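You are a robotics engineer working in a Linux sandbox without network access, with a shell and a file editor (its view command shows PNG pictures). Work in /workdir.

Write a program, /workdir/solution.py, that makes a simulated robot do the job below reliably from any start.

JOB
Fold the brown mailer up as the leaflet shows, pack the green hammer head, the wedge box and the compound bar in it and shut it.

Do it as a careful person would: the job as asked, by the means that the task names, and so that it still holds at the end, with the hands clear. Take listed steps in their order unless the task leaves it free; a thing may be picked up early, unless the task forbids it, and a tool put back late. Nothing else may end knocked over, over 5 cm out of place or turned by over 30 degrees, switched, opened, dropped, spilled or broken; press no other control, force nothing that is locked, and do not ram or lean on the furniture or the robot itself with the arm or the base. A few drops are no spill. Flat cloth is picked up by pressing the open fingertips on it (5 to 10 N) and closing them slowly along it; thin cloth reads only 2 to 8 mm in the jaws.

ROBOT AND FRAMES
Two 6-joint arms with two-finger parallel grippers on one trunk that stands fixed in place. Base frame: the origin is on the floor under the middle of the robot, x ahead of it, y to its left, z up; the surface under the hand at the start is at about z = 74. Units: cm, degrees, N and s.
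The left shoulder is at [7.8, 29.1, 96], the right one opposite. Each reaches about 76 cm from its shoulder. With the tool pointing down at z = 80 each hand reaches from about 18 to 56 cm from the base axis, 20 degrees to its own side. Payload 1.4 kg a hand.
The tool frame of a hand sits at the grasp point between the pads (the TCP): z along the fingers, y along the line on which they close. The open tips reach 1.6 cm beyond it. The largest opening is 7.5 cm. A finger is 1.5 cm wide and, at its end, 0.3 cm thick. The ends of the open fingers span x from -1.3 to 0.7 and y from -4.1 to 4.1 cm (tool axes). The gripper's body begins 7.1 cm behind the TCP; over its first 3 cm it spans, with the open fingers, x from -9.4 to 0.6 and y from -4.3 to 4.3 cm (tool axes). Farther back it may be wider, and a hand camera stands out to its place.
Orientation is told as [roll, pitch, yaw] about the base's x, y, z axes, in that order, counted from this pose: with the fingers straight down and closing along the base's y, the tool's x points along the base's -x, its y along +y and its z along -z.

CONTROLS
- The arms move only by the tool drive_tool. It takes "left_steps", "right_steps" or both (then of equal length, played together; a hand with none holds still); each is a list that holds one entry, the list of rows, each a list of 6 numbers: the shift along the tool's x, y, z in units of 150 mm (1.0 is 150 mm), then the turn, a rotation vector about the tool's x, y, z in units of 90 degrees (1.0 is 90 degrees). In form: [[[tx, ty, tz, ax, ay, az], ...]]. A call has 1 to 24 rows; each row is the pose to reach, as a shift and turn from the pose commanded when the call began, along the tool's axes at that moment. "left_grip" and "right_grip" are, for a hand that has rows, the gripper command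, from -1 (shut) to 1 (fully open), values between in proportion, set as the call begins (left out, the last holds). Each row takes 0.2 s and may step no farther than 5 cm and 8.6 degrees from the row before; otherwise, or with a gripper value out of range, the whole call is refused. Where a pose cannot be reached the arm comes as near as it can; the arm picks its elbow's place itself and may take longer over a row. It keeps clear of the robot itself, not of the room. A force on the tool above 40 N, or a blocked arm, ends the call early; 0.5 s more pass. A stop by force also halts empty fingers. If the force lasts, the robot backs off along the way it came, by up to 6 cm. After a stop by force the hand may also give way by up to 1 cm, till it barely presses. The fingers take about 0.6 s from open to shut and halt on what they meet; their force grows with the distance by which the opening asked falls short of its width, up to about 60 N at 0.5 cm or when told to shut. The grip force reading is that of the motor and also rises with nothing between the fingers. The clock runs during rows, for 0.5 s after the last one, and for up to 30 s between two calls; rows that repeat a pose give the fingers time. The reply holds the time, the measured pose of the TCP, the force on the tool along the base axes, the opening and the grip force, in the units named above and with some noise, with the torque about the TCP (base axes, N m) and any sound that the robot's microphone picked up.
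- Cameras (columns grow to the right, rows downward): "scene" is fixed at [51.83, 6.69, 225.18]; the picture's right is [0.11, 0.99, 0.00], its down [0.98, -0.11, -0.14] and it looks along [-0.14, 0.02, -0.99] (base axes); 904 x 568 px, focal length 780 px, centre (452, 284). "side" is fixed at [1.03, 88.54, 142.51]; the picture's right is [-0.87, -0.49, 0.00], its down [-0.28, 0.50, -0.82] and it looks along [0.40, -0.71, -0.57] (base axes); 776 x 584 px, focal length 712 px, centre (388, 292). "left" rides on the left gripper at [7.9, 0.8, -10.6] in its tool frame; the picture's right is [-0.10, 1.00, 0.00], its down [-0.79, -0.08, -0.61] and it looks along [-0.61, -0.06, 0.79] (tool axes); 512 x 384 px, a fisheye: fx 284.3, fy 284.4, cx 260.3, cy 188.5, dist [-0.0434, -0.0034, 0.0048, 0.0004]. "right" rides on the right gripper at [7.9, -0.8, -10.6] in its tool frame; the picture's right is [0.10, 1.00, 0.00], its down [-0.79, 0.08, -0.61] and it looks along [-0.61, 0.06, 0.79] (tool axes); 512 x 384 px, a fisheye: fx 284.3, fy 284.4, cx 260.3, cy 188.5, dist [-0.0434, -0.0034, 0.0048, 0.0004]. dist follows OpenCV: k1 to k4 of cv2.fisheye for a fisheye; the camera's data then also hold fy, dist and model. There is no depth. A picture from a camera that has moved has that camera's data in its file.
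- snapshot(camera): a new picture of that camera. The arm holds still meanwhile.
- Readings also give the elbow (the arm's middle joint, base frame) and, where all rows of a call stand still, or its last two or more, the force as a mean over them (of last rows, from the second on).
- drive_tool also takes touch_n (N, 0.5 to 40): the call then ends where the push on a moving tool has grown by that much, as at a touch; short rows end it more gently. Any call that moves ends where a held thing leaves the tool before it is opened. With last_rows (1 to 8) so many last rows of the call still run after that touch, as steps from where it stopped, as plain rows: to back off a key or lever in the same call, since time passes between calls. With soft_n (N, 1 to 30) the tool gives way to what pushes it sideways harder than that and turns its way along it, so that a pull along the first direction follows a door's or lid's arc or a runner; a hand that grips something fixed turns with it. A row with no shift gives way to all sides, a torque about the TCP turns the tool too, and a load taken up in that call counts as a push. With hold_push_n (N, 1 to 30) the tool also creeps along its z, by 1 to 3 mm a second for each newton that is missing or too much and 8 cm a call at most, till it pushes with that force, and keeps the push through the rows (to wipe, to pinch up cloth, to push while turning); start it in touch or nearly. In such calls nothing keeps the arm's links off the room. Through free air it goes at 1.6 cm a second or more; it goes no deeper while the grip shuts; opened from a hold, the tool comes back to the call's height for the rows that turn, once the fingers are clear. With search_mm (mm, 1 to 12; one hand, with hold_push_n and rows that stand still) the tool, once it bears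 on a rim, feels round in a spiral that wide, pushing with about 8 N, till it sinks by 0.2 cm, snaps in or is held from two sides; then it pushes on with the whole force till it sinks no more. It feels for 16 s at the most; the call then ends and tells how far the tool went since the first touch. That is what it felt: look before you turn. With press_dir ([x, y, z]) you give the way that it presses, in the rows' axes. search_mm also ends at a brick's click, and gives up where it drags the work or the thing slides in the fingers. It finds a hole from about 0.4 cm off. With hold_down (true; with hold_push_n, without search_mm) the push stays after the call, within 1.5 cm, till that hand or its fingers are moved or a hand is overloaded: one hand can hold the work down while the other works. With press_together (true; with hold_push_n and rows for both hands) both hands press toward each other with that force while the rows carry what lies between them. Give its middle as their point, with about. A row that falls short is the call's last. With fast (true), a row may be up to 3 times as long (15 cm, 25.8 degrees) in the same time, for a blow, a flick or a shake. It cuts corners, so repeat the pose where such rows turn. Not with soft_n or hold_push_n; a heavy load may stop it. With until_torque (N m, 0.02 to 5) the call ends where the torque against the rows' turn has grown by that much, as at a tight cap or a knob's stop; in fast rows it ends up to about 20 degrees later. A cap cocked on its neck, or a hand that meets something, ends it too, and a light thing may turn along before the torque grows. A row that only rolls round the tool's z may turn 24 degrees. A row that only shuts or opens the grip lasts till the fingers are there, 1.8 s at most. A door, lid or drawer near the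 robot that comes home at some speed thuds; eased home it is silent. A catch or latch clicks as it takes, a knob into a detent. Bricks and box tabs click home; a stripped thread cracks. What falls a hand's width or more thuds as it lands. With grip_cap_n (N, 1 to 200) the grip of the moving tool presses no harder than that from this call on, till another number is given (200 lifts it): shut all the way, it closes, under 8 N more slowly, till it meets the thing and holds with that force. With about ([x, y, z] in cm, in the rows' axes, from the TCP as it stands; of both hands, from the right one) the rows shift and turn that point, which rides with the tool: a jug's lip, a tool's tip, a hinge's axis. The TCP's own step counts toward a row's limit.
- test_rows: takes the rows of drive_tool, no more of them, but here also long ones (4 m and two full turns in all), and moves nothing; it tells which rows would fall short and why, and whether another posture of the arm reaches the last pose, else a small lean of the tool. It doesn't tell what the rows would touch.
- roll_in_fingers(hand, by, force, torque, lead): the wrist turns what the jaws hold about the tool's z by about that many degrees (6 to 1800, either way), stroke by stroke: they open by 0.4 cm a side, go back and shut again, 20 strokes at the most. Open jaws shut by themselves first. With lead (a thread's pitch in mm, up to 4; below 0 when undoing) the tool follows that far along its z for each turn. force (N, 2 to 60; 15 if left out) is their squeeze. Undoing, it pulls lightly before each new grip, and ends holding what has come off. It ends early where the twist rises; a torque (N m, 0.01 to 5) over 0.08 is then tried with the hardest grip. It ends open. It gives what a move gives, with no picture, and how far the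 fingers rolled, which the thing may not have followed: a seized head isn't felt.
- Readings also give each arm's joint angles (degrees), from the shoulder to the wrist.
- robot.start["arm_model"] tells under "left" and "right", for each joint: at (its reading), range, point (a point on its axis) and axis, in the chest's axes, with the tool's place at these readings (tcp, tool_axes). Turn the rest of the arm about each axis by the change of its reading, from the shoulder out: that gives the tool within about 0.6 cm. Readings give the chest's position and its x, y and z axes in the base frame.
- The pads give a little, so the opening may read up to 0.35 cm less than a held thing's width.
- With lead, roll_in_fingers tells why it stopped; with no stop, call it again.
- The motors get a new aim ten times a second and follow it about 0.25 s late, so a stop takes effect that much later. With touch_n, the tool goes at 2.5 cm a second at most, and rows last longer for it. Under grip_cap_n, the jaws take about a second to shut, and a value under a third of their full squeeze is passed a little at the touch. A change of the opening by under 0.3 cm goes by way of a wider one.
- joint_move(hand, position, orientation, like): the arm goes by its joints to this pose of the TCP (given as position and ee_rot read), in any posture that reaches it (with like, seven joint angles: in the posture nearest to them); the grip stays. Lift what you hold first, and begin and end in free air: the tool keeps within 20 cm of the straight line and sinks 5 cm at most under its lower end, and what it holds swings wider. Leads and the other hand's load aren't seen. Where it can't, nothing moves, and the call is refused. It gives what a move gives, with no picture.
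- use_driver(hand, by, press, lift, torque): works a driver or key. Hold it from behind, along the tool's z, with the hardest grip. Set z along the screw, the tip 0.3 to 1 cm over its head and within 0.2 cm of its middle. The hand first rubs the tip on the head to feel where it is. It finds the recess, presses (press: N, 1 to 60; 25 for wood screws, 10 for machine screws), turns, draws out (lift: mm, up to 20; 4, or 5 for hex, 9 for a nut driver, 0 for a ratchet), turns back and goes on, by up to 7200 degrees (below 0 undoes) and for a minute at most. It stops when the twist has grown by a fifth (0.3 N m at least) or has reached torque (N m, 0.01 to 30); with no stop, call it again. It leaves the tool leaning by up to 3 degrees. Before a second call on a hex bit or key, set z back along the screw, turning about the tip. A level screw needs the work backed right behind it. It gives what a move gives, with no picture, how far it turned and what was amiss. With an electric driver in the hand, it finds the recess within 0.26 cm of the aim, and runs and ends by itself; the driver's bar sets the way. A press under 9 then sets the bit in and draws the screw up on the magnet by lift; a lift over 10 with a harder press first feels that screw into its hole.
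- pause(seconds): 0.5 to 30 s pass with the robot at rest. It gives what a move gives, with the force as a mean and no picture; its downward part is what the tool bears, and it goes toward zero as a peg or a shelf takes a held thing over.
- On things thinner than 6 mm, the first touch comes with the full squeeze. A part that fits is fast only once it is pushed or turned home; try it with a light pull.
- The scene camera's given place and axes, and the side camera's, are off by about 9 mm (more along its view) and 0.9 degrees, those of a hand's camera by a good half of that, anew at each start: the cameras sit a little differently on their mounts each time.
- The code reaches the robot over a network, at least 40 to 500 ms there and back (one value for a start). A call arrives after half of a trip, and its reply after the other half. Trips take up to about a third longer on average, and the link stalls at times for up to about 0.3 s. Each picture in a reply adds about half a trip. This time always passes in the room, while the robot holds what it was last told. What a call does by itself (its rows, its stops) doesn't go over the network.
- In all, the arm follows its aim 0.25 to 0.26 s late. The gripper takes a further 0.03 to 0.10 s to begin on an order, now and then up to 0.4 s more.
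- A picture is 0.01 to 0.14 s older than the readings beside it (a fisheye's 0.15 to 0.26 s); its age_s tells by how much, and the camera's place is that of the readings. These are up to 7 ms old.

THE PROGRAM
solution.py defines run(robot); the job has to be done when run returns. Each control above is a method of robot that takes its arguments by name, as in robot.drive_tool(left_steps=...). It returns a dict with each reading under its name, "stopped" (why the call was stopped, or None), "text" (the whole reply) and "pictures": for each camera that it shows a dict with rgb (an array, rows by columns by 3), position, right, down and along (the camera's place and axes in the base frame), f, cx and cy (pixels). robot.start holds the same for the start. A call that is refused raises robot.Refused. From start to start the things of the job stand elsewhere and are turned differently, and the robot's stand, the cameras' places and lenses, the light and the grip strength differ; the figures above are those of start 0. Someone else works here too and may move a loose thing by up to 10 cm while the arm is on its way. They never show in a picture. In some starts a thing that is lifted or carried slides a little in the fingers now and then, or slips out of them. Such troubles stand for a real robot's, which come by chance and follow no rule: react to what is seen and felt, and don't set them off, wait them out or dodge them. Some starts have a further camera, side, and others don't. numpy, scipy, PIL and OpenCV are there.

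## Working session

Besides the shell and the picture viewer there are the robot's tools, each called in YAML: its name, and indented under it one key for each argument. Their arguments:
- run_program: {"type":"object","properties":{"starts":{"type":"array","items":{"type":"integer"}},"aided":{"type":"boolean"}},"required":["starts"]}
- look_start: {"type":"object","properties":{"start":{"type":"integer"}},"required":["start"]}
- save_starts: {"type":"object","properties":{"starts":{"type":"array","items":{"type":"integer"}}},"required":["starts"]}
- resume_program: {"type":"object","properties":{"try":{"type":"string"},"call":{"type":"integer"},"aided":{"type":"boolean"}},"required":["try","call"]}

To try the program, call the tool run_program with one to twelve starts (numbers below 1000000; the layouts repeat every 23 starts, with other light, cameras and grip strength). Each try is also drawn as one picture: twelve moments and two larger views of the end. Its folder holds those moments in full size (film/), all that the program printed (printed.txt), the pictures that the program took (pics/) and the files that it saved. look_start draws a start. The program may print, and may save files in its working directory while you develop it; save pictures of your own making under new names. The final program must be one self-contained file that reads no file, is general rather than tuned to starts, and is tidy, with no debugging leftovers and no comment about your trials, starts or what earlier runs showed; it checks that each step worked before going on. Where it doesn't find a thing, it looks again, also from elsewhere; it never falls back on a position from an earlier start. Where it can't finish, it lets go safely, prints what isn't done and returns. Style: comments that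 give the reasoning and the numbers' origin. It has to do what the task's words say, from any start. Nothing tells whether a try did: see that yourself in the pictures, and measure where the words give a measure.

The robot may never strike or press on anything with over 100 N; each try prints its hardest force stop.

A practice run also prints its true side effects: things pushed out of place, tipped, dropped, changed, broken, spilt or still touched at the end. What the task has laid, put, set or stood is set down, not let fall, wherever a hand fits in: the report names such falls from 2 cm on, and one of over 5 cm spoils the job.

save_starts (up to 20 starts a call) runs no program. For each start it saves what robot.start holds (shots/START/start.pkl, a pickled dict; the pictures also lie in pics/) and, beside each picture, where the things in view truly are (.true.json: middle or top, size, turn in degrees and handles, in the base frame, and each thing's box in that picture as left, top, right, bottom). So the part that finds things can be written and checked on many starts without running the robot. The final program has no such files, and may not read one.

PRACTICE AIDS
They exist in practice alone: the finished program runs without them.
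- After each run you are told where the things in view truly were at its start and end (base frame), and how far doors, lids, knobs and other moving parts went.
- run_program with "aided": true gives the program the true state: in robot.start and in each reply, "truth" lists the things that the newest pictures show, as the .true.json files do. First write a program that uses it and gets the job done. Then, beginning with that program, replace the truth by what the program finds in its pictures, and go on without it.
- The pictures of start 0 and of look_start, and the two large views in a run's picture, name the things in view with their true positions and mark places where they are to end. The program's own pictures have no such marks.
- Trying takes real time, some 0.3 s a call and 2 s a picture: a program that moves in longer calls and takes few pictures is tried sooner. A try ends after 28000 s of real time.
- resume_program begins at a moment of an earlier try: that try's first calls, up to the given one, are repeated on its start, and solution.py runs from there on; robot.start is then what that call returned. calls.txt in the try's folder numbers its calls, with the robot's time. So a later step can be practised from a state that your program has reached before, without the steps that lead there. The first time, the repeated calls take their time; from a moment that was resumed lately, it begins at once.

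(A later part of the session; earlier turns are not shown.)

```bash
cd /workdir && cmp solution.py final3.py && echo same && cat /tmp/chk.py && ls runs | tail -15
```

```text
same
import glob, json, re, numpy as np
from PIL import Image, ImageDraw
runs = sorted(glob.glob('runs/090_start*'))
W=300; H=250
out = Image.new('RGB', (W*6, H*4))
for i, r in enumerate(runs):
    pics = sorted(glob.glob(r+'/pics/*.png'), key=lambda p:int(p.split('/')[-1].split('_')[0]))
    L = [(int(p.split('/')[-1].split('_')[0]), p.split('_')[-1][:-4], p) for p in pics]
    # last pair of lone hand pictures ~10 calls apart = last pick and place
    last = None
    for a, b in zip(L, L[1:]):
        if a[1] in ('left','right') and b[1]==a[1] and b[0]-a[0] >= 7:
            last = b[0]
    sc = [x for x in L if x[1]=='scene']
    packed = next(x for x in sc if x[0] > last)
    for j, x in enumerate((packed, sc[-1])):
        c = json.load(open(x[2][:-4]+'.json'))
        d = np.array([38,0,78.])-np.array(c['position'])
        u = c['cx']+c['f']*d@np.array(c['right'])/(d@np.array(c['along']))
        v = c['cy']+c['f']*d@np.array(c['down'])/(d@np.array(c['along']))
        s = c['f']/(d@np.array(c['along']))
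        im = Image.open(x[2]).convert('RGB').crop((int(u-21*s), int(v-17.5*s), int(u+21*s), int(v+17.5*s))).resize((W,H), Image.LANCZOS)
        a = np.asarray(im)/255.; im = Image.fromarray((np.clip(a/np.percentile(a,99.7),0,1)**0.75*255).astype('uint8'))
        ImageDraw.Draw(im).text((3,3), f"{r[14:]} #{x[0]}", fill='yellow')
        out.paste(im, (((i%3)*2+j)*W, (i//3)*H))
out.save('v/chk.png')
102_start511
103_start511
104_start511
105_start600
105_start601
105_start602
105_start603
105_start604
105_start605
105_start606
105_start607
105_start608
105_start609
105_start610
105_start611
```

```bash
cd /workdir && sed -e "s#runs/090_start\*#runs/'+__import__('sys').argv[1]+'_start*#" /tmp/chk.py > /tmp/chk2.py && python3 /tmp/chk2.py 105
```

```text
(no output)
```

View /workdir/v/chk.png

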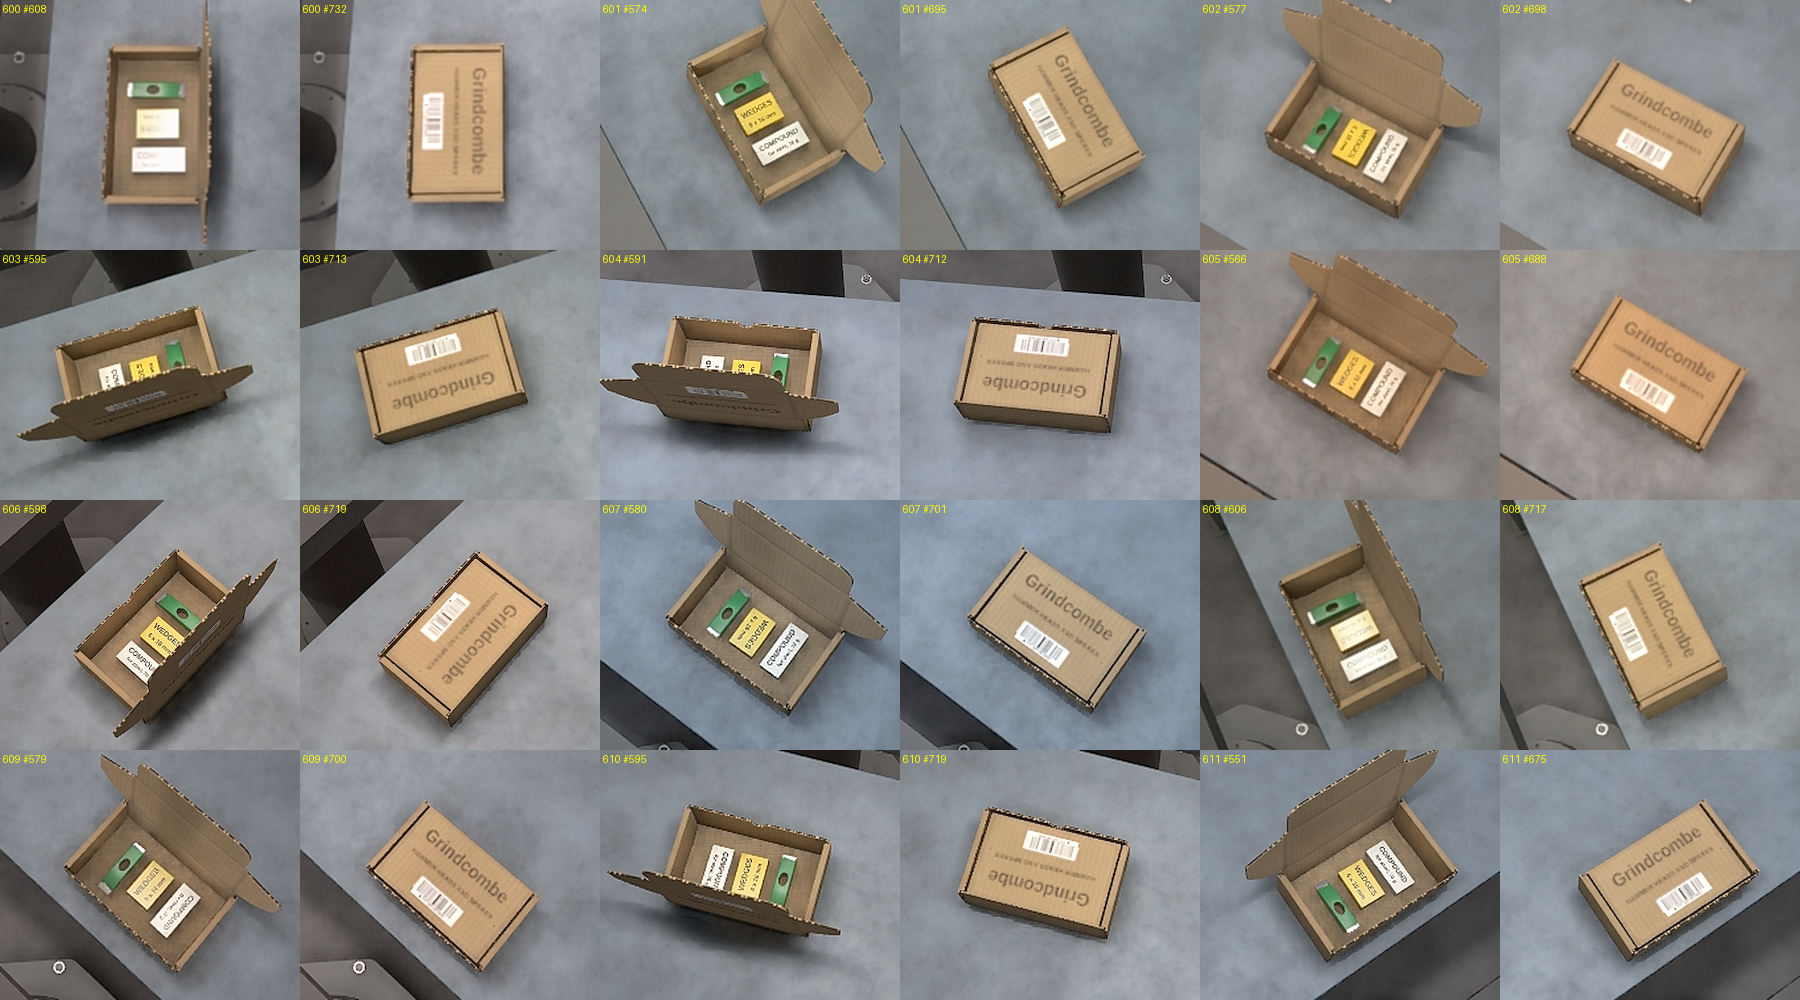

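run_program:
  starts: [612,613,614,615,616,617,618,619,620,621,622]

```text
start 612: the program ran to its end; ended at 1069 s after 698 calls; force stops 0; side effects: none; picture: runs/106_start612/film.png
truly, at the start (base frame, cm): brown mailer middle [32.9, 4.4, 74.1], turned -115.0 degrees; green hammer head middle [46.6, 39.5, 75.1], turned 157.0 degrees; brown mailer inside top [33.2, 4.2, 74.3], turned -115.0 degrees; wedge box middle [31.4, -31.2, 74.9], turned -168.0 degrees; compound bar middle [42.0, -30.1, 74.9], turned 36.0 degrees; brown mailer left front ear middle [29.8, 19.9, 74.1], turned to -0.0 degrees (shut 90.0, open 0.0); brown mailer front wall middle [24.3, 8.4, 74.1], turned to 0.0 degrees (shut 90.0, open 0.0); brown mailer left outer wall middle [38.7, 16.8, 74.1], turned to 0.0 degrees (shut 90.0, open 0.0); brown mailer right wall top middle [25.5, -11.4, 74.1], turned to 0.0 degrees (shut 90.0, open 0.0); brown mailer right back ear middle [36.0, -11.1, 74.1], turned to 0.0 degrees (shut 90.0, open 0.0); brown mailer right inner wall middle [24.0, -14.6, 74.1], turned to 0.0 degrees (shut 90.0, open 0.0); brown mailer right outer wall middle [27.1, -8.0, 74.1], turned to 0.0 degrees (shut 90.0, open 0.0); brown mailer left wall top middle [40.2, 20.2, 74.1], turned to 0.0 degrees (shut 90.0, open 0.0); brown mailer left inner wall middle [41.7, 23.5, 74.1], turned to 0.0 degrees (shut 90.0, open 0.0); brown mailer right lid wing middle [45.1, -14.2, 74.1], turned to 0.0 degrees (shut 90.0, open 0.0); brown mailer left back ear middle [46.7, 12.0, 74.1], turned to 0.0 degrees (shut 90.0, open 0.0)
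truly, at the end (base frame, cm): brown mailer middle [38.3, -1.0, 74.1], turned -90.0 degrees; brown mailer right wall top middle [38.3, -11.0, 80.9], turned to 81.5 degrees (shut 90.0, open 0.0); brown mailer left wall top middle [38.2, 9.1, 80.9], turned to 81.2 degrees (shut 90.0, open 0.0); brown mailer right front ear middle [34.7, -11.0, 77.5], turned to 89.5 degrees (shut 90.0, open 0.0); brown mailer right outer wall middle [38.3, -11.3, 77.5], turned to 89.6 degrees (shut 90.0, open 0.0); brown mailer right inner wall middle [38.3, -10.6, 77.7], turned to 97.8 degrees (shut 90.0, open 0.0); brown mailer left front ear middle [34.6, 9.0, 77.5], turned to 89.5 degrees (shut 90.0, open 0.0); brown mailer left outer wall middle [38.2, 9.4, 77.5], turned to 89.7 degrees (shut 90.0, open 0.0); brown mailer left inner wall middle [38.2, 8.7, 77.7], turned to 98.1 degrees (shut 90.0, open 0.0); brown mailer left lid wing middle [38.3, 8.2, 78.1], turned to 91.8 degrees (shut 90.0, open 0.0); brown mailer lid middle [38.3, -1.0, 80.6], turned to 91.1 degrees (shut 90.0, open 0.0); brown mailer front wall middle [31.9, -1.0, 77.5], turned to 86.8 degrees (shut 90.0, open 0.0); brown mailer tuck flap middle [32.4, -1.0, 77.4], turned to 88.5 degrees (shut 90.0, open 0.0); brown mailer back wall middle [44.3, -0.9, 77.5], turned to 91.1 degrees (shut 90.0, open 0.0); leaflet middle [73.4, 39.6, 87.3], turned -81.0 degrees
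truly, parts that move: brown mailer left front ear turns from 90 (shut) to 0 (open) degrees: -0 at the start, -3.6 to 149.5 on the way, 89.5 at the end; brown mailer front wall turns from 90 (shut) to 0 (open) degrees: 0 at the start, 0 to 139.4 on the way, 86.8 at the end; brown mailer left outer wall turns from 90 (shut) to 0 (open) degrees: 0 at the start, -0.1 to 90.4 on the way, 89.7 at the end; brown mailer right wall top turns from 90 (shut) to 0 (open) degrees: 0 at the start, -0.2 to 99.2 on the way, 81.5 at the end; brown mailer right back ear turns from 90 (shut) to 0 (open) degrees: 0 at the start, -10.4 to 143.5 on the way, 89.6 at the end; brown mailer right inner wall turns from 90 (shut) to 0 (open) degrees: 0 at the start, 0 to 104.9 on the way, 97.8 at the end; brown mailer right outer wall turns from 90 (shut) to 0 (open) degrees: 0 at the start, 0 to 90.4 on the way, 89.6 at the end; brown mailer left wall top turns from 90 (shut) to 0 (open) degrees: 0 at the start, -0.1 to 96 on the way, 81.2 at the end
Trouble with the step 'clear the wedge box away': the fingers closed to 0.01 cm on the wedge box.
Trouble with the step 'clear the compound bar away': stopped in row 10 (right hand): the held thing left the tool; the commanded pose is now the measured one.
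The mailer is folded, packed and shut.

start 613: the program ran to its end; ended at 757 s after 683 calls; force stops 0; side effects: none; picture: runs/106_start613/film.png
truly, at the start (base frame, cm): brown mailer middle [30.0, 9.9, 74.1], turned -63.0 degrees; green hammer head middle [22.6, 37.2, 75.1], turned 107.0 degrees; brown mailer inside top [30.4, 10.1, 74.3], turned -63.0 degrees; wedge box middle [47.5, -20.8, 74.9], turned 154.0 degrees; compound bar middle [34.4, -19.1, 74.9], turned -40.0 degrees; brown mailer left back ear middle [32.6, 25.5, 74.1], turned to 0.0 degrees (shut 90.0, open 0.0); brown mailer left outer wall middle [23.8, 22.1, 74.1], turned to 0.0 degrees (shut 90.0, open 0.0); brown mailer left wall top middle [22.2, 25.4, 74.1], turned to 0.0 degrees (shut 90.0, open 0.0); brown mailer back wall middle [38.5, 14.2, 74.1], turned to -0.0 degrees (shut 90.0, open 0.0); brown mailer left lid wing middle [41.6, 28.9, 74.1], turned to 0.0 degrees (shut 90.0, open 0.0); brown mailer left inner wall middle [20.5, 28.6, 74.1], turned to 0.0 degrees (shut 90.0, open 0.0); brown mailer lid middle [46.8, 18.4, 74.1], turned to -0.0 degrees (shut 90.0, open 0.0); brown mailer left front ear middle [15.9, 17.0, 74.1], turned to -0.0 degrees (shut 90.0, open 0.0); brown mailer front wall middle [21.6, 5.6, 74.1], turned to 0.0 degrees (shut 90.0, open 0.0); brown mailer tuck flap middle [54.8, 22.4, 74.1], turned to -0.0 degrees (shut 90.0, open 0.0); brown mailer right back ear middle [44.1, 2.7, 74.1], turned to 0.0 degrees (shut 90.0, open 0.0)
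truly, at the end (base frame, cm): brown mailer right wall top middle [37.7, -10.6, 80.9], turned to 81.7 degrees (shut 90.0, open 0.0); brown mailer left wall top middle [37.3, 9.5, 80.9], turned to 81.3 degrees (shut 90.0, open 0.0); brown mailer right front ear middle [34.1, -10.6, 77.5], turned to 89.5 degrees (shut 90.0, open 0.0); brown mailer right outer wall middle [37.7, -10.9, 77.5], turned to 89.6 degrees (shut 90.0, open 0.0); brown mailer right inner wall middle [37.7, -10.2, 77.6], turned to 97.6 degrees (shut 90.0, open 0.0); brown mailer right lid wing middle [37.7, -9.6, 78.1], turned to 92.8 degrees (shut 90.0, open 0.0); brown mailer left outer wall middle [37.3, 9.8, 77.5], turned to 89.6 degrees (shut 90.0, open 0.0); brown mailer left front ear middle [33.7, 9.4, 77.5], turned to 89.5 degrees (shut 90.0, open 0.0); brown mailer left inner wall middle [37.3, 9.1, 77.7], turned to 98.0 degrees (shut 90.0, open 0.0); brown mailer lid middle [37.5, -0.5, 80.6], turned to 91.1 degrees (shut 90.0, open 0.0); brown mailer front wall middle [31.1, -0.7, 77.5], turned to 86.5 degrees (shut 90.0, open 0.0); brown mailer tuck flap middle [31.6, -0.6, 77.4], turned to 88.5 degrees (shut 90.0, open 0.0); brown mailer back wall middle [43.6, -0.4, 77.5], turned to 91.1 degrees (shut 90.0, open 0.0); leaflet middle [68.3, 48.4, 87.3], turned -88.0 degrees
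truly, parts that move: brown mailer left back ear turns from 90 (shut) to 0 (open) degrees: 0 at the start, -11 to 140.5 on the way, 89.6 at the end; brown mailer left outer wall turns from 90 (shut) to 0 (open) degrees: 0 at the start, -0.1 to 90.4 on the way, 89.6 at the end; brown mailer left wall top turns from 90 (shut) to 0 (open) degrees: 0 at the start, -0.1 to 98 on the way, 81.3 at the end; brown mailer back wall turns from 90 (shut) to 0 (open) degrees: -0 at the start, -0.1 to 142 on the way, 91.1 at the end; brown mailer left lid wing turns from 90 (shut) to 0 (open) degrees: 0 at the start, 0 to 172 on the way, 90.4 at the end; brown mailer left inner wall turns from 90 (shut) to 0 (open) degrees: 0 at the start, 0 to 104.4 on the way, 98 at the end; brown mailer lid turns from 90 (shut) to 0 (open) degrees: -0 at the start, -2 to 91.1 on the way, 91.1 at the end; brown mailer left front ear turns from 90 (shut) to 0 (open) degrees: -0 at the start, -3.8 to 150.3 on the way, 89.5 at the end
The mailer is folded, packed and shut.

start 614: the program ran to its end; ended at 741 s after 640 calls; force stops 0; side effects: none; picture: runs/106_start614/film.png
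truly, at the start (base frame, cm): brown mailer middle [36.6, -7.8, 74.1], turned -101.0 degrees; green hammer head middle [31.5, 29.5, 75.1], turned 26.0 degrees; brown mailer inside top [37.0, -7.9, 74.3], turned -101.0 degrees; wedge box middle [47.1, -33.7, 74.9], turned 126.0 degrees; compound bar middle [34.7, -41.2, 74.9], turned -51.0 degrees; brown mailer left front ear middle [29.8, 6.5, 74.1], turned to -0.0 degrees (shut 90.0, open 0.0); brown mailer front wall middle [27.3, -6.0, 74.1], turned to 0.0 degrees (shut 90.0, open 0.0); brown mailer left outer wall middle [39.2, 5.6, 74.1], turned to 0.0 degrees (shut 90.0, open 0.0); brown mailer left wall top middle [39.9, 9.2, 74.1], turned to 0.0 degrees (shut 90.0, open 0.0); brown mailer right inner wall middle [32.7, -28.5, 74.1], turned to 0.0 degrees (shut 90.0, open 0.0); brown mailer right wall top middle [33.4, -24.9, 74.1], turned to 0.0 degrees (shut 90.0, open 0.0); brown mailer left inner wall middle [40.6, 12.8, 74.1], turned to 0.0 degrees (shut 90.0, open 0.0); brown mailer right outer wall middle [34.0, -21.3, 74.1], turned to 0.0 degrees (shut 90.0, open 0.0); brown mailer right front ear middle [25.0, -18.6, 74.1], turned to -0.0 degrees (shut 90.0, open 0.0); brown mailer right back ear middle [43.4, -22.1, 74.1], turned to 0.0 degrees (shut 90.0, open 0.0); brown mailer left back ear middle [48.2, 2.9, 74.1], turned to 0.0 degrees (shut 90.0, open 0.0)
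truly, at the end (base frame, cm): brown mailer left wall top middle [37.2, 10.5, 80.9], turned to 81.3 degrees (shut 90.0, open 0.0); brown mailer right wall top middle [38.0, -9.5, 80.9], turned to 81.9 degrees (shut 90.0, open 0.0); brown mailer left outer wall middle [37.2, 10.8, 77.5], turned to 89.6 degrees (shut 90.0, open 0.0); brown mailer left front ear middle [33.5, 10.3, 77.6], turned to 89.5 degrees (shut 90.0, open 0.0); brown mailer left inner wall middle [37.3, 10.1, 77.7], turned to 98.0 degrees (shut 90.0, open 0.0); brown mailer right front ear middle [34.3, -9.7, 77.6], turned to 89.5 degrees (shut 90.0, open 0.0); brown mailer right outer wall middle [38.1, -9.9, 77.5], turned to 89.6 degrees (shut 90.0, open 0.0); brown mailer right inner wall middle [38.0, -9.2, 77.6], turned to 97.4 degrees (shut 90.0, open 0.0); brown mailer lid middle [37.7, 0.5, 80.6], turned to 91.1 degrees (shut 90.0, open 0.0); brown mailer tuck flap middle [31.7, 0.2, 77.4], turned to 88.4 degrees (shut 90.0, open 0.0); brown mailer front wall middle [31.1, 0.2, 77.5], turned to 83.8 degrees (shut 90.0, open 0.0); brown mailer back wall middle [43.7, 0.7, 77.5], turned to 91.1 degrees (shut 90.0, open 0.0); leaflet middle [70.0, 32.7, 87.3], turned -103.0 degrees
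truly, parts that move: brown mailer left front ear turns from 90 (shut) to 0 (open) degrees: -0 at the start, -3.7 to 151.1 on the way, 89.5 at the end; brown mailer front wall turns from 90 (shut) to 0 (open) degrees: 0 at the start, 0 to 139.3 on the way, 83.8 at the end; brown mailer left outer wall turns from 90 (shut) to 0 (open) degrees: 0 at the start, -0.1 to 90.4 on the way, 89.6 at the end; brown mailer left wall top turns from 90 (shut) to 0 (open) degrees: 0 at the start, -0.1 to 95.7 on the way, 81.3 at the end; brown mailer right inner wall turns from 90 (shut) to 0 (open) degrees: 0 at the start, 0 to 100 on the way, 97.4 at the end; brown mailer right wall top turns from 90 (shut) to 0 (open) degrees: 0 at the start, -0.1 to 100.4 on the way, 81.9 at the end; brown mailer left inner wall turns from 90 (shut) to 0 (open) degrees: 0 at the start, 0 to 100.4 on the way, 98 at the end; brown mailer right outer wall turns from 90 (shut) to 0 (open) degrees: 0 at the start, -0.1 to 90.4 on the way, 89.6 at the end
The mailer is folded, packed and shut.

start 615: the program ran to its end; ended at 782 s after 658 calls; force stops 0; side effects: none; picture: runs/106_start615/film.png
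truly, at the start (base frame, cm): brown mailer middle [34.5, -1.3, 74.1], turned -21.0 degrees; green hammer head middle [47.1, 42.5, 75.1], turned 180.0 degrees; brown mailer inside top [34.7, -0.9, 74.3], turned -21.0 degrees; wedge box middle [35.2, -25.3, 74.9], turned 129.0 degrees; compound bar middle [26.0, -23.5, 74.9], turned 5.0 degrees; brown mailer left back ear middle [25.9, 12.0, 74.1], turned to 0.0 degrees (shut 90.0, open 0.0); brown mailer back wall middle [37.9, 7.6, 74.1], turned to -0.0 degrees (shut 90.0, open 0.0); brown mailer left lid wing middle [30.3, 20.5, 74.1], turned to 0.0 degrees (shut 90.0, open 0.0); brown mailer lid middle [41.2, 16.3, 74.1], turned to -0.0 degrees (shut 90.0, open 0.0); brown mailer left outer wall middle [21.7, 3.6, 74.1], turned to -0.0 degrees (shut 90.0, open 0.0); brown mailer left wall top middle [18.3, 4.9, 74.1], turned to -0.0 degrees (shut 90.0, open 0.0); brown mailer front wall middle [31.1, -10.2, 74.1], turned to 0.0 degrees (shut 90.0, open 0.0); brown mailer left inner wall middle [14.9, 6.2, 74.1], turned to -0.0 degrees (shut 90.0, open 0.0); brown mailer tuck flap middle [44.4, 24.7, 74.1], turned to -0.0 degrees (shut 90.0, open 0.0); brown mailer right back ear middle [49.8, 2.9, 74.1], turned to 0.0 degrees (shut 90.0, open 0.0); brown mailer right lid wing middle [52.2, 12.2, 74.1], turned to 0.0 degrees (shut 90.0, open 0.0)
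truly, at the end (base frame, cm): brown mailer right wall top middle [37.7, -10.2, 80.9], turned to 82.2 degrees (shut 90.0, open 0.0); brown mailer left wall top middle [37.5, 9.9, 80.9], turned to 82.3 degrees (shut 90.0, open 0.0); brown mailer right front ear middle [34.1, -10.2, 77.5], turned to 89.5 degrees (shut 90.0, open 0.0); brown mailer right outer wall middle [37.7, -10.5, 77.5], turned to 89.6 degrees (shut 90.0, open 0.0); brown mailer right inner wall middle [37.7, -9.8, 77.6], turned to 97.1 degrees (shut 90.0, open 0.0); brown mailer left outer wall middle [37.5, 10.2, 77.5], turned to 89.6 degrees (shut 90.0, open 0.0); brown mailer left front ear middle [33.9, 9.8, 77.5], turned to 89.5 degrees (shut 90.0, open 0.0); brown mailer left inner wall middle [37.5, 9.5, 77.6], turned to 97.0 degrees (shut 90.0, open 0.0); brown mailer lid middle [37.6, -0.1, 80.6], turned to 91.1 degrees (shut 90.0, open 0.0); brown mailer front wall middle [31.2, -0.2, 77.5], turned to 86.4 degrees (shut 90.0, open 0.0); brown mailer tuck flap middle [31.7, -0.2, 77.4], turned to 88.5 degrees (shut 90.0, open 0.0); brown mailer back wall middle [43.7, -0.1, 77.5], turned to 91.1 degrees (shut 90.0, open 0.0); leaflet middle [69.0, 41.1, 87.3], turned -74.0 degrees
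truly, parts that move: brown mailer left back ear turns from 90 (shut) to 0 (open) degrees: 0 at the start, -10.8 to 142.6 on the way, 89.6 at the end; brown mailer back wall turns from 90 (shut) to 0 (open) degrees: -0 at the start, -0.1 to 141.7 on the way, 91.1 at the end; brown mailer left lid wing turns from 90 (shut) to 0 (open) degrees: 0 at the start, 0 to 172 on the way, 91.1 at the end; brown mailer lid turns from 90 (shut) to 0 (open) degrees: -0 at the start, -1.8 to 91.1 on the way, 91.1 at the end; brown mailer left outer wall turns from 90 (shut) to 0 (open) degrees: -0 at the start, -0.1 to 90.4 on the way, 89.6 at the end; brown mailer left wall top turns from 90 (shut) to 0 (open) degrees: -0 at the start, -0.2 to 97.4 on the way, 82.3 at the end; brown mailer front wall turns from 90 (shut) to 0 (open) degrees: 0 at the start, 0 to 139.2 on the way, 86.4 at the end; brown mailer left inner wall turns from 90 (shut) to 0 (open) degrees: -0 at the start, -0 to 99.7 on the way, 97 at the end
The mailer is folded, packed and shut.

start 616: the program ran to its end; ended at 676 s after 606 calls; force stops 0; side effects: none; picture: runs/106_start616/film.png
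truly, at the start (base frame, cm): brown mailer middle [37.3, -3.6, 74.1], turned -98.0 degrees; green hammer head middle [37.7, 41.1, 75.1], turned 177.0 degrees; brown mailer inside top [37.7, -3.7, 74.3], turned -98.0 degrees; wedge box middle [49.4, -35.2, 74.9], turned -61.0 degrees; compound bar middle [31.2, -35.1, 74.9], turned -4.0 degrees; brown mailer left front ear middle [29.7, 10.3, 74.1], turned to -0.0 degrees (shut 90.0, open 0.0); brown mailer front wall middle [27.9, -2.3, 74.1], turned to 0.0 degrees (shut 90.0, open 0.0); brown mailer left outer wall middle [39.1, 10.0, 74.1], turned to 0.0 degrees (shut 90.0, open 0.0); brown mailer left wall top middle [39.6, 13.6, 74.1], turned to 0.0 degrees (shut 90.0, open 0.0); brown mailer right inner wall middle [34.4, -24.4, 74.1], turned to 0.0 degrees (shut 90.0, open 0.0); brown mailer right wall top middle [34.9, -20.8, 74.1], turned to 0.0 degrees (shut 90.0, open 0.0); brown mailer right outer wall middle [35.4, -17.2, 74.1], turned to 0.0 degrees (shut 90.0, open 0.0); brown mailer left inner wall middle [40.1, 17.2, 74.1], turned to 0.0 degrees (shut 90.0, open 0.0); brown mailer right front ear middle [26.3, -15.0, 74.1], turned to -0.0 degrees (shut 90.0, open 0.0); brown mailer left back ear middle [48.3, 7.8, 74.1], turned to 0.0 degrees (shut 90.0, open 0.0); brown mailer right back ear middle [44.8, -17.5, 74.1], turned to 0.0 degrees (shut 90.0, open 0.0)
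truly, at the end (base frame, cm): brown mailer middle [36.2, -1.2, 74.1], turned -93.0 degrees; green hammer head middle [35.9, 4.3, 75.4], turned 87.0 degrees; brown mailer inside top [36.6, -1.2, 74.3], turned -93.0 degrees; brown mailer right wall top middle [35.6, -11.2, 80.9], turned to 81.9 degrees (shut 90.0, open 0.0); brown mailer left wall top middle [36.8, 8.8, 80.9], turned to 80.8 degrees (shut 90.0, open 0.0); brown mailer right outer wall middle [35.6, -11.5, 77.5], turned to 89.6 degrees (shut 90.0, open 0.0); brown mailer right front ear middle [32.0, -10.9, 77.6], turned to 89.5 degrees (shut 90.0, open 0.0); brown mailer right inner wall middle [35.6, -10.8, 77.6], turned to 97.4 degrees (shut 90.0, open 0.0); brown mailer right lid wing middle [35.7, -10.3, 78.1], turned to 90.3 degrees (shut 90.0, open 0.0); brown mailer right back ear middle [38.9, -11.4, 77.3], turned to 89.6 degrees (shut 90.0, open 0.0); brown mailer left front ear middle [33.2, 9.1, 77.6], turned to 89.5 degrees (shut 90.0, open 0.0); brown mailer left outer wall middle [36.8, 9.2, 77.5], turned to 89.7 degrees (shut 90.0, open 0.0); brown mailer left inner wall middle [36.8, 8.5, 77.7], turned to 98.5 degrees (shut 90.0, open 0.0); brown mailer left lid wing middle [36.8, 7.9, 78.1], turned to 92.7 degrees (shut 90.0, open 0.0); brown mailer left back ear middle [40.1, 8.6, 77.3], turned to 89.6 degrees (shut 90.0, open 0.0); brown mailer lid middle [36.3, -1.2, 80.6], turned to 91.2 degrees (shut 90.0, open 0.0)
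truly, parts that move: brown mailer left front ear turns from 90 (shut) to 0 (open) degrees: -0 at the start, -3.7 to 151.2 on the way, 89.5 at the end; brown mailer front wall turns from 90 (shut) to 0 (open) degrees: 0 at the start, 0 to 139.6 on the way, 86 at the end; brown mailer left outer wall turns from 90 (shut) to 0 (open) degrees: 0 at the start, -0.1 to 90.4 on the way, 89.7 at the end; brown mailer left wall top turns from 90 (shut) to 0 (open) degrees: 0 at the start, -0.1 to 94.7 on the way, 80.8 at the end; brown mailer right inner wall turns from 90 (shut) to 0 (open) degrees: 0 at the start, 0 to 99.9 on the way, 97.4 at the end; brown mailer right wall top turns from 90 (shut) to 0 (open) degrees: 0 at the start, -0.1 to 99.1 on the way, 81.9 at the end; brown mailer right outer wall turns from 90 (shut) to 0 (open) degrees: 0 at the start, 0 to 90.4 on the way, 89.6 at the end; brown mailer left inner wall turns from 90 (shut) to 0 (open) degrees: 0 at the start, 0 to 104.8 on the way, 98.5 at the end
The mailer is folded, packed and shut.

start 617: the program ran to its end; ended at 743 s after 658 calls; force stops 0; side effects: none; picture: runs/106_start617/film.png
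truly, at the start (base frame, cm): brown mailer middle [42.3, 14.7, 74.1], turned -99.0 degrees; green hammer head middle [51.3, 56.0, 75.1], turned -101.0 degrees; brown mailer inside top [42.6, 14.6, 74.3], turned -99.0 degrees; wedge box middle [46.0, -28.4, 74.9], turned -73.0 degrees; compound bar middle [35.8, -15.5, 74.9], turned -172.0 degrees; brown mailer left front ear middle [34.9, 28.7, 74.1], turned to -0.0 degrees (shut 90.0, open 0.0); brown mailer front wall middle [32.9, 16.1, 74.1], turned to 0.0 degrees (shut 90.0, open 0.0); brown mailer right front ear middle [31.1, 3.5, 74.1], turned to -0.0 degrees (shut 90.0, open 0.0); brown mailer right inner wall middle [39.1, -6.1, 74.1], turned to 0.0 degrees (shut 90.0, open 0.0); brown mailer right wall top middle [39.7, -2.5, 74.1], turned to 0.0 degrees (shut 90.0, open 0.0); brown mailer left outer wall middle [44.3, 28.2, 74.1], turned to 0.0 degrees (shut 90.0, open 0.0); brown mailer right outer wall middle [40.2, 1.1, 74.1], turned to 0.0 degrees (shut 90.0, open 0.0); brown mailer left wall top middle [44.9, 31.9, 74.1], turned to 0.0 degrees (shut 90.0, open 0.0); brown mailer left inner wall middle [45.4, 35.5, 74.1], turned to 0.0 degrees (shut 90.0, open 0.0); brown mailer left back ear middle [53.4, 25.9, 74.1], turned to 0.0 degrees (shut 90.0, open 0.0); brown mailer back wall middle [51.7, 13.3, 74.1], turned to -0.0 degrees (shut 90.0, open 0.0)
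truly, at the end (base frame, cm): brown mailer right wall top middle [37.0, -10.8, 80.9], turned to 82.7 degrees (shut 90.0, open 0.0); brown mailer left wall top middle [37.8, 9.2, 80.9], turned to 81.3 degrees (shut 90.0, open 0.0); brown mailer right outer wall middle [37.0, -11.2, 77.5], turned to 89.6 degrees (shut 90.0, open 0.0); brown mailer right front ear middle [33.4, -10.7, 77.5], turned to 89.5 degrees (shut 90.0, open 0.0); brown mailer right inner wall middle [37.0, -10.4, 77.6], turned to 96.6 degrees (shut 90.0, open 0.0); brown mailer left front ear middle [34.2, 9.3, 77.5], turned to 89.5 degrees (shut 90.0, open 0.0); brown mailer left outer wall middle [37.8, 9.5, 77.5], turned to 89.7 degrees (shut 90.0, open 0.0); brown mailer left inner wall middle [37.8, 8.8, 77.7], turned to 98.1 degrees (shut 90.0, open 0.0); brown mailer left lid wing middle [37.9, 8.4, 78.1], turned to 90.2 degrees (shut 90.0, open 0.0); brown mailer lid middle [37.4, -0.8, 80.6], turned to 91.1 degrees (shut 90.0, open 0.0); brown mailer front wall middle [31.1, -0.6, 77.5], turned to 86.2 degrees (shut 90.0, open 0.0); brown mailer tuck flap middle [31.5, -0.6, 77.4], turned to 88.5 degrees (shut 90.0, open 0.0); brown mailer back wall middle [43.5, -1.1, 77.5], turned to 91.1 degrees (shut 90.0, open 0.0)
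truly, parts that move: brown mailer left front ear turns from 90 (shut) to 0 (open) degrees: -0 at the start, -3.8 to 150.1 on the way, 89.5 at the end; brown mailer front wall turns from 90 (shut) to 0 (open) degrees: 0 at the start, 0 to 139.3 on the way, 86.2 at the end; brown mailer right front ear turns from 90 (shut) to 0 (open) degrees: -0 at the start, -3.8 to 153.1 on the way, 89.5 at the end; brown mailer right inner wall turns from 90 (shut) to 0 (open) degrees: 0 at the start, 0 to 99.4 on the way, 96.6 at the end; brown mailer right wall top turns from 90 (shut) to 0 (open) degrees: 0 at the start, -0.1 to 100.3 on the way, 82.7 at the end; brown mailer left outer wall turns from 90 (shut) to 0 (open) degrees: 0 at the start, -0.1 to 90.4 on the way, 89.7 at the end; brown mailer right outer wall turns from 90 (shut) to 0 (open) degrees: 0 at the start, 0 to 90.4 on the way, 89.6 at the end; brown mailer left wall top turns from 90 (shut) to 0 (open) degrees: 0 at the start, -0.2 to 97.5 on the way, 81.3 at the end
Trouble with the step 'clear the compound bar away': the fingers closed to 0.0 cm on the compound bar.
The mailer is folded, packed and shut.

start 618: the program ran to its end; ended at 873 s after 694 calls; force stops 0; side effects: none; picture: runs/106_start618/film.png
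truly, at the start (base frame, cm): brown mailer middle [45.3, 4.7, 74.1], turned -4.0 degrees; green hammer head middle [29.6, 45.5, 75.1], turned -117.0 degrees; brown mailer inside top [45.4, 5.1, 74.3], turned -4.0 degrees; wedge box middle [39.9, -21.1, 74.9], turned 35.0 degrees; compound bar middle [45.9, -30.2, 74.9], turned 70.0 degrees; brown mailer left back ear middle [33.2, 14.8, 74.1], turned to 0.0 degrees (shut 90.0, open 0.0); brown mailer left front ear middle [32.0, -3.9, 74.1], turned to -0.0 degrees (shut 90.0, open 0.0); brown mailer left outer wall middle [31.7, 5.5, 74.1], turned to 0.0 degrees (shut 90.0, open 0.0); brown mailer left wall top middle [28.0, 5.8, 74.1], turned to 0.0 degrees (shut 90.0, open 0.0); brown mailer left inner wall middle [24.4, 6.0, 74.1], turned to 0.0 degrees (shut 90.0, open 0.0); brown mailer left lid wing middle [34.9, 24.3, 74.1], turned to 0.0 degrees (shut 90.0, open 0.0); brown mailer front wall middle [44.7, -4.8, 74.1], turned to 0.0 degrees (shut 90.0, open 0.0); brown mailer back wall middle [46.0, 14.2, 74.1], turned to -0.0 degrees (shut 90.0, open 0.0); brown mailer lid middle [46.6, 23.5, 74.1], turned to -0.0 degrees (shut 90.0, open 0.0); brown mailer right front ear middle [57.5, -5.5, 74.1], turned to -0.0 degrees (shut 90.0, open 0.0); brown mailer tuck flap middle [47.1, 32.4, 74.1], turned to -0.0 degrees (shut 90.0, open 0.0)
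truly, at the end (base frame, cm): brown mailer right wall top middle [37.8, -10.1, 80.9], turned to 82.3 degrees (shut 90.0, open 0.0); brown mailer left wall top middle [37.7, 9.9, 80.9], turned to 81.3 degrees (shut 90.0, open 0.0); brown mailer right front ear middle [34.2, -10.1, 77.5], turned to 89.5 degrees (shut 90.0, open 0.0); brown mailer right outer wall middle [37.8, -10.4, 77.5], turned to 89.6 degrees (shut 90.0, open 0.0); brown mailer left outer wall middle [37.7, 10.3, 77.5], turned to 89.6 degrees (shut 90.0, open 0.0); brown mailer left front ear middle [34.1, 9.9, 77.5], turned to 89.5 degrees (shut 90.0, open 0.0); brown mailer right inner wall middle [37.8, -9.7, 77.6], turned to 97.1 degrees (shut 90.0, open 0.0); brown mailer left inner wall middle [37.7, 9.6, 77.7], turned to 98.0 degrees (shut 90.0, open 0.0); brown mailer lid middle [37.8, -0.1, 80.6], turned to 91.1 degrees (shut 90.0, open 0.0); brown mailer front wall middle [31.4, -0.1, 77.5], turned to 86.3 degrees (shut 90.0, open 0.0); brown mailer tuck flap middle [31.9, -0.1, 77.4], turned to 88.5 degrees (shut 90.0, open 0.0); brown mailer back wall middle [43.9, 0.0, 77.5], turned to 91.1 degrees (shut 90.0, open 0.0)
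truly, parts that move: brown mailer left back ear turns from 90 (shut) to 0 (open) degrees: 0 at the start, -10.1 to 142.5 on the way, 89.6 at the end; brown mailer left front ear turns from 90 (shut) to 0 (open) degrees: -0 at the start, -3.8 to 151.7 on the way, 89.5 at the end; brown mailer left outer wall turns from 90 (shut) to 0 (open) degrees: 0 at the start, -0.1 to 90.4 on the way, 89.6 at the end; brown mailer left wall top turns from 90 (shut) to 0 (open) degrees: 0 at the start, -0.1 to 96.7 on the way, 81.3 at the end; brown mailer left inner wall turns from 90 (shut) to 0 (open) degrees: 0 at the start, 0 to 108.4 on the way, 98 at the end; brown mailer left lid wing turns from 90 (shut) to 0 (open) degrees: 0 at the start, 0 to 172 on the way, 89.9 at the end; brown mailer front wall turns from 90 (shut) to 0 (open) degrees: 0 at the start, 0 to 139.5 on the way, 86.3 at the end; brown mailer back wall turns from 90 (shut) to 0 (open) degrees: -0 at the start, -0.1 to 141.7 on the way, 91.1 at the end
Trouble with the step 'pack the wedge box': stopped in row 9 (right hand): the held thing left the tool; the commanded pose is now the measured one.
The mailer is folded, packed and shut.

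start 619: the program ran to its end; ended at 789 s after 668 calls; force stops 0; side effects: none; picture: runs/106_start619/film.png
truly, at the start (base frame, cm): brown mailer middle [47.2, -12.1, 74.1], turned 21.0 degrees; green hammer head middle [53.4, 37.0, 75.1], turned -87.0 degrees; brown mailer inside top [47.0, -11.7, 74.3], turned 21.0 degrees; wedge box middle [38.0, -47.9, 74.9], turned 176.0 degrees; compound bar middle [46.5, -30.5, 74.9], turned 64.0 degrees; brown mailer left lid wing middle [29.5, 1.4, 74.1], turned to 0.0 degrees (shut 90.0, open 0.0); brown mailer left back ear middle [31.9, -7.9, 74.1], turned to 0.0 degrees (shut 90.0, open 0.0); brown mailer lid middle [40.4, 5.5, 74.1], turned to -0.0 degrees (shut 90.0, open 0.0); brown mailer tuck flap middle [37.2, 13.9, 74.1], turned to -0.0 degrees (shut 90.0, open 0.0); brown mailer left front ear middle [38.6, -25.4, 74.1], turned to -0.0 degrees (shut 90.0, open 0.0); brown mailer back wall middle [43.8, -3.2, 74.1], turned to -0.0 degrees (shut 90.0, open 0.0); brown mailer left inner wall middle [27.6, -19.6, 74.1], turned to 0.0 degrees (shut 90.0, open 0.0); brown mailer left wall top middle [30.9, -18.3, 74.1], turned to 0.0 degrees (shut 90.0, open 0.0); brown mailer left outer wall middle [34.4, -17.0, 74.1], turned to 0.0 degrees (shut 90.0, open 0.0); brown mailer front wall middle [50.6, -20.9, 74.1], turned to 0.0 degrees (shut 90.0, open 0.0); brown mailer right lid wing middle [51.3, 9.8, 74.1], turned to 0.0 degrees (shut 90.0, open 0.0)
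truly, at the end (base frame, cm): brown mailer middle [37.6, 0.6, 74.1], turned -88.0 degrees; brown mailer left wall top middle [37.2, 10.6, 80.9], turned to 81.7 degrees (shut 90.0, open 0.0); brown mailer right wall top middle [38.1, -9.5, 80.9], turned to 81.8 degrees (shut 90.0, open 0.0); brown mailer left outer wall middle [37.2, 10.9, 77.5], turned to 89.6 degrees (shut 90.0, open 0.0); brown mailer left front ear middle [33.6, 10.4, 77.5], turned to 89.5 degrees (shut 90.0, open 0.0); brown mailer left inner wall middle [37.2, 10.2, 77.6], turned to 97.6 degrees (shut 90.0, open 0.0); brown mailer right front ear middle [34.5, -9.6, 77.5], turned to 89.5 degrees (shut 90.0, open 0.0); brown mailer right outer wall middle [38.1, -9.8, 77.5], turned to 89.6 degrees (shut 90.0, open 0.0); brown mailer right inner wall middle [38.0, -9.1, 77.6], turned to 97.6 degrees (shut 90.0, open 0.0); brown mailer lid middle [37.7, 0.6, 80.6], turned to 91.1 degrees (shut 90.0, open 0.0); brown mailer front wall middle [31.3, 0.3, 77.5], turned to 86.5 degrees (shut 90.0, open 0.0); brown mailer tuck flap middle [31.7, 0.3, 77.4], turned to 88.5 degrees (shut 90.0, open 0.0); brown mailer back wall middle [43.7, 0.8, 77.5], turned to 91.1 degrees (shut 90.0, open 0.0); leaflet middle [74.8, 34.8, 87.3], turned -75.0 degrees
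truly, parts that move: brown mailer left lid wing turns from 90 (shut) to 0 (open) degrees: 0 at the start, 0 to 172 on the way, 90.1 at the end; brown mailer left back ear turns from 90 (shut) to 0 (open) degrees: 0 at the start, -9.9 to 141.5 on the way, 89.6 at the end; brown mailer lid turns from 90 (shut) to 0 (open) degrees: -0 at the start, -2.1 to 91.1 on the way, 91.1 at the end; brown mailer tuck flap turns from 90 (shut) to 0 (open) degrees: -0 at the start, -0 to 110.2 on the way, 88.5 at the end; brown mailer left front ear turns from 90 (shut) to 0 (open) degrees: -0 at the start, -3.9 to 151.4 on the way, 89.5 at the end; brown mailer back wall turns from 90 (shut) to 0 (open) degrees: -0 at the start, -0.1 to 141.5 on the way, 91.1 at the end; brown mailer left inner wall turns from 90 (shut) to 0 (open) degrees: 0 at the start, -0.1 to 99.8 on the way, 97.6 at the end; brown mailer left wall top turns from 90 (shut) to 0 (open) degrees: 0 at the start, -0.1 to 97.2 on the way, 81.7 at the end
Trouble with the step 'clear the compound bar away': the fingers closed to 0.04 cm on the compound bar.
The mailer is folded, packed and shut.

start 620: the program ran to its end; ended at 811 s after 699 calls; force stops 0; side effects: none; picture: runs/106_start620/film.png
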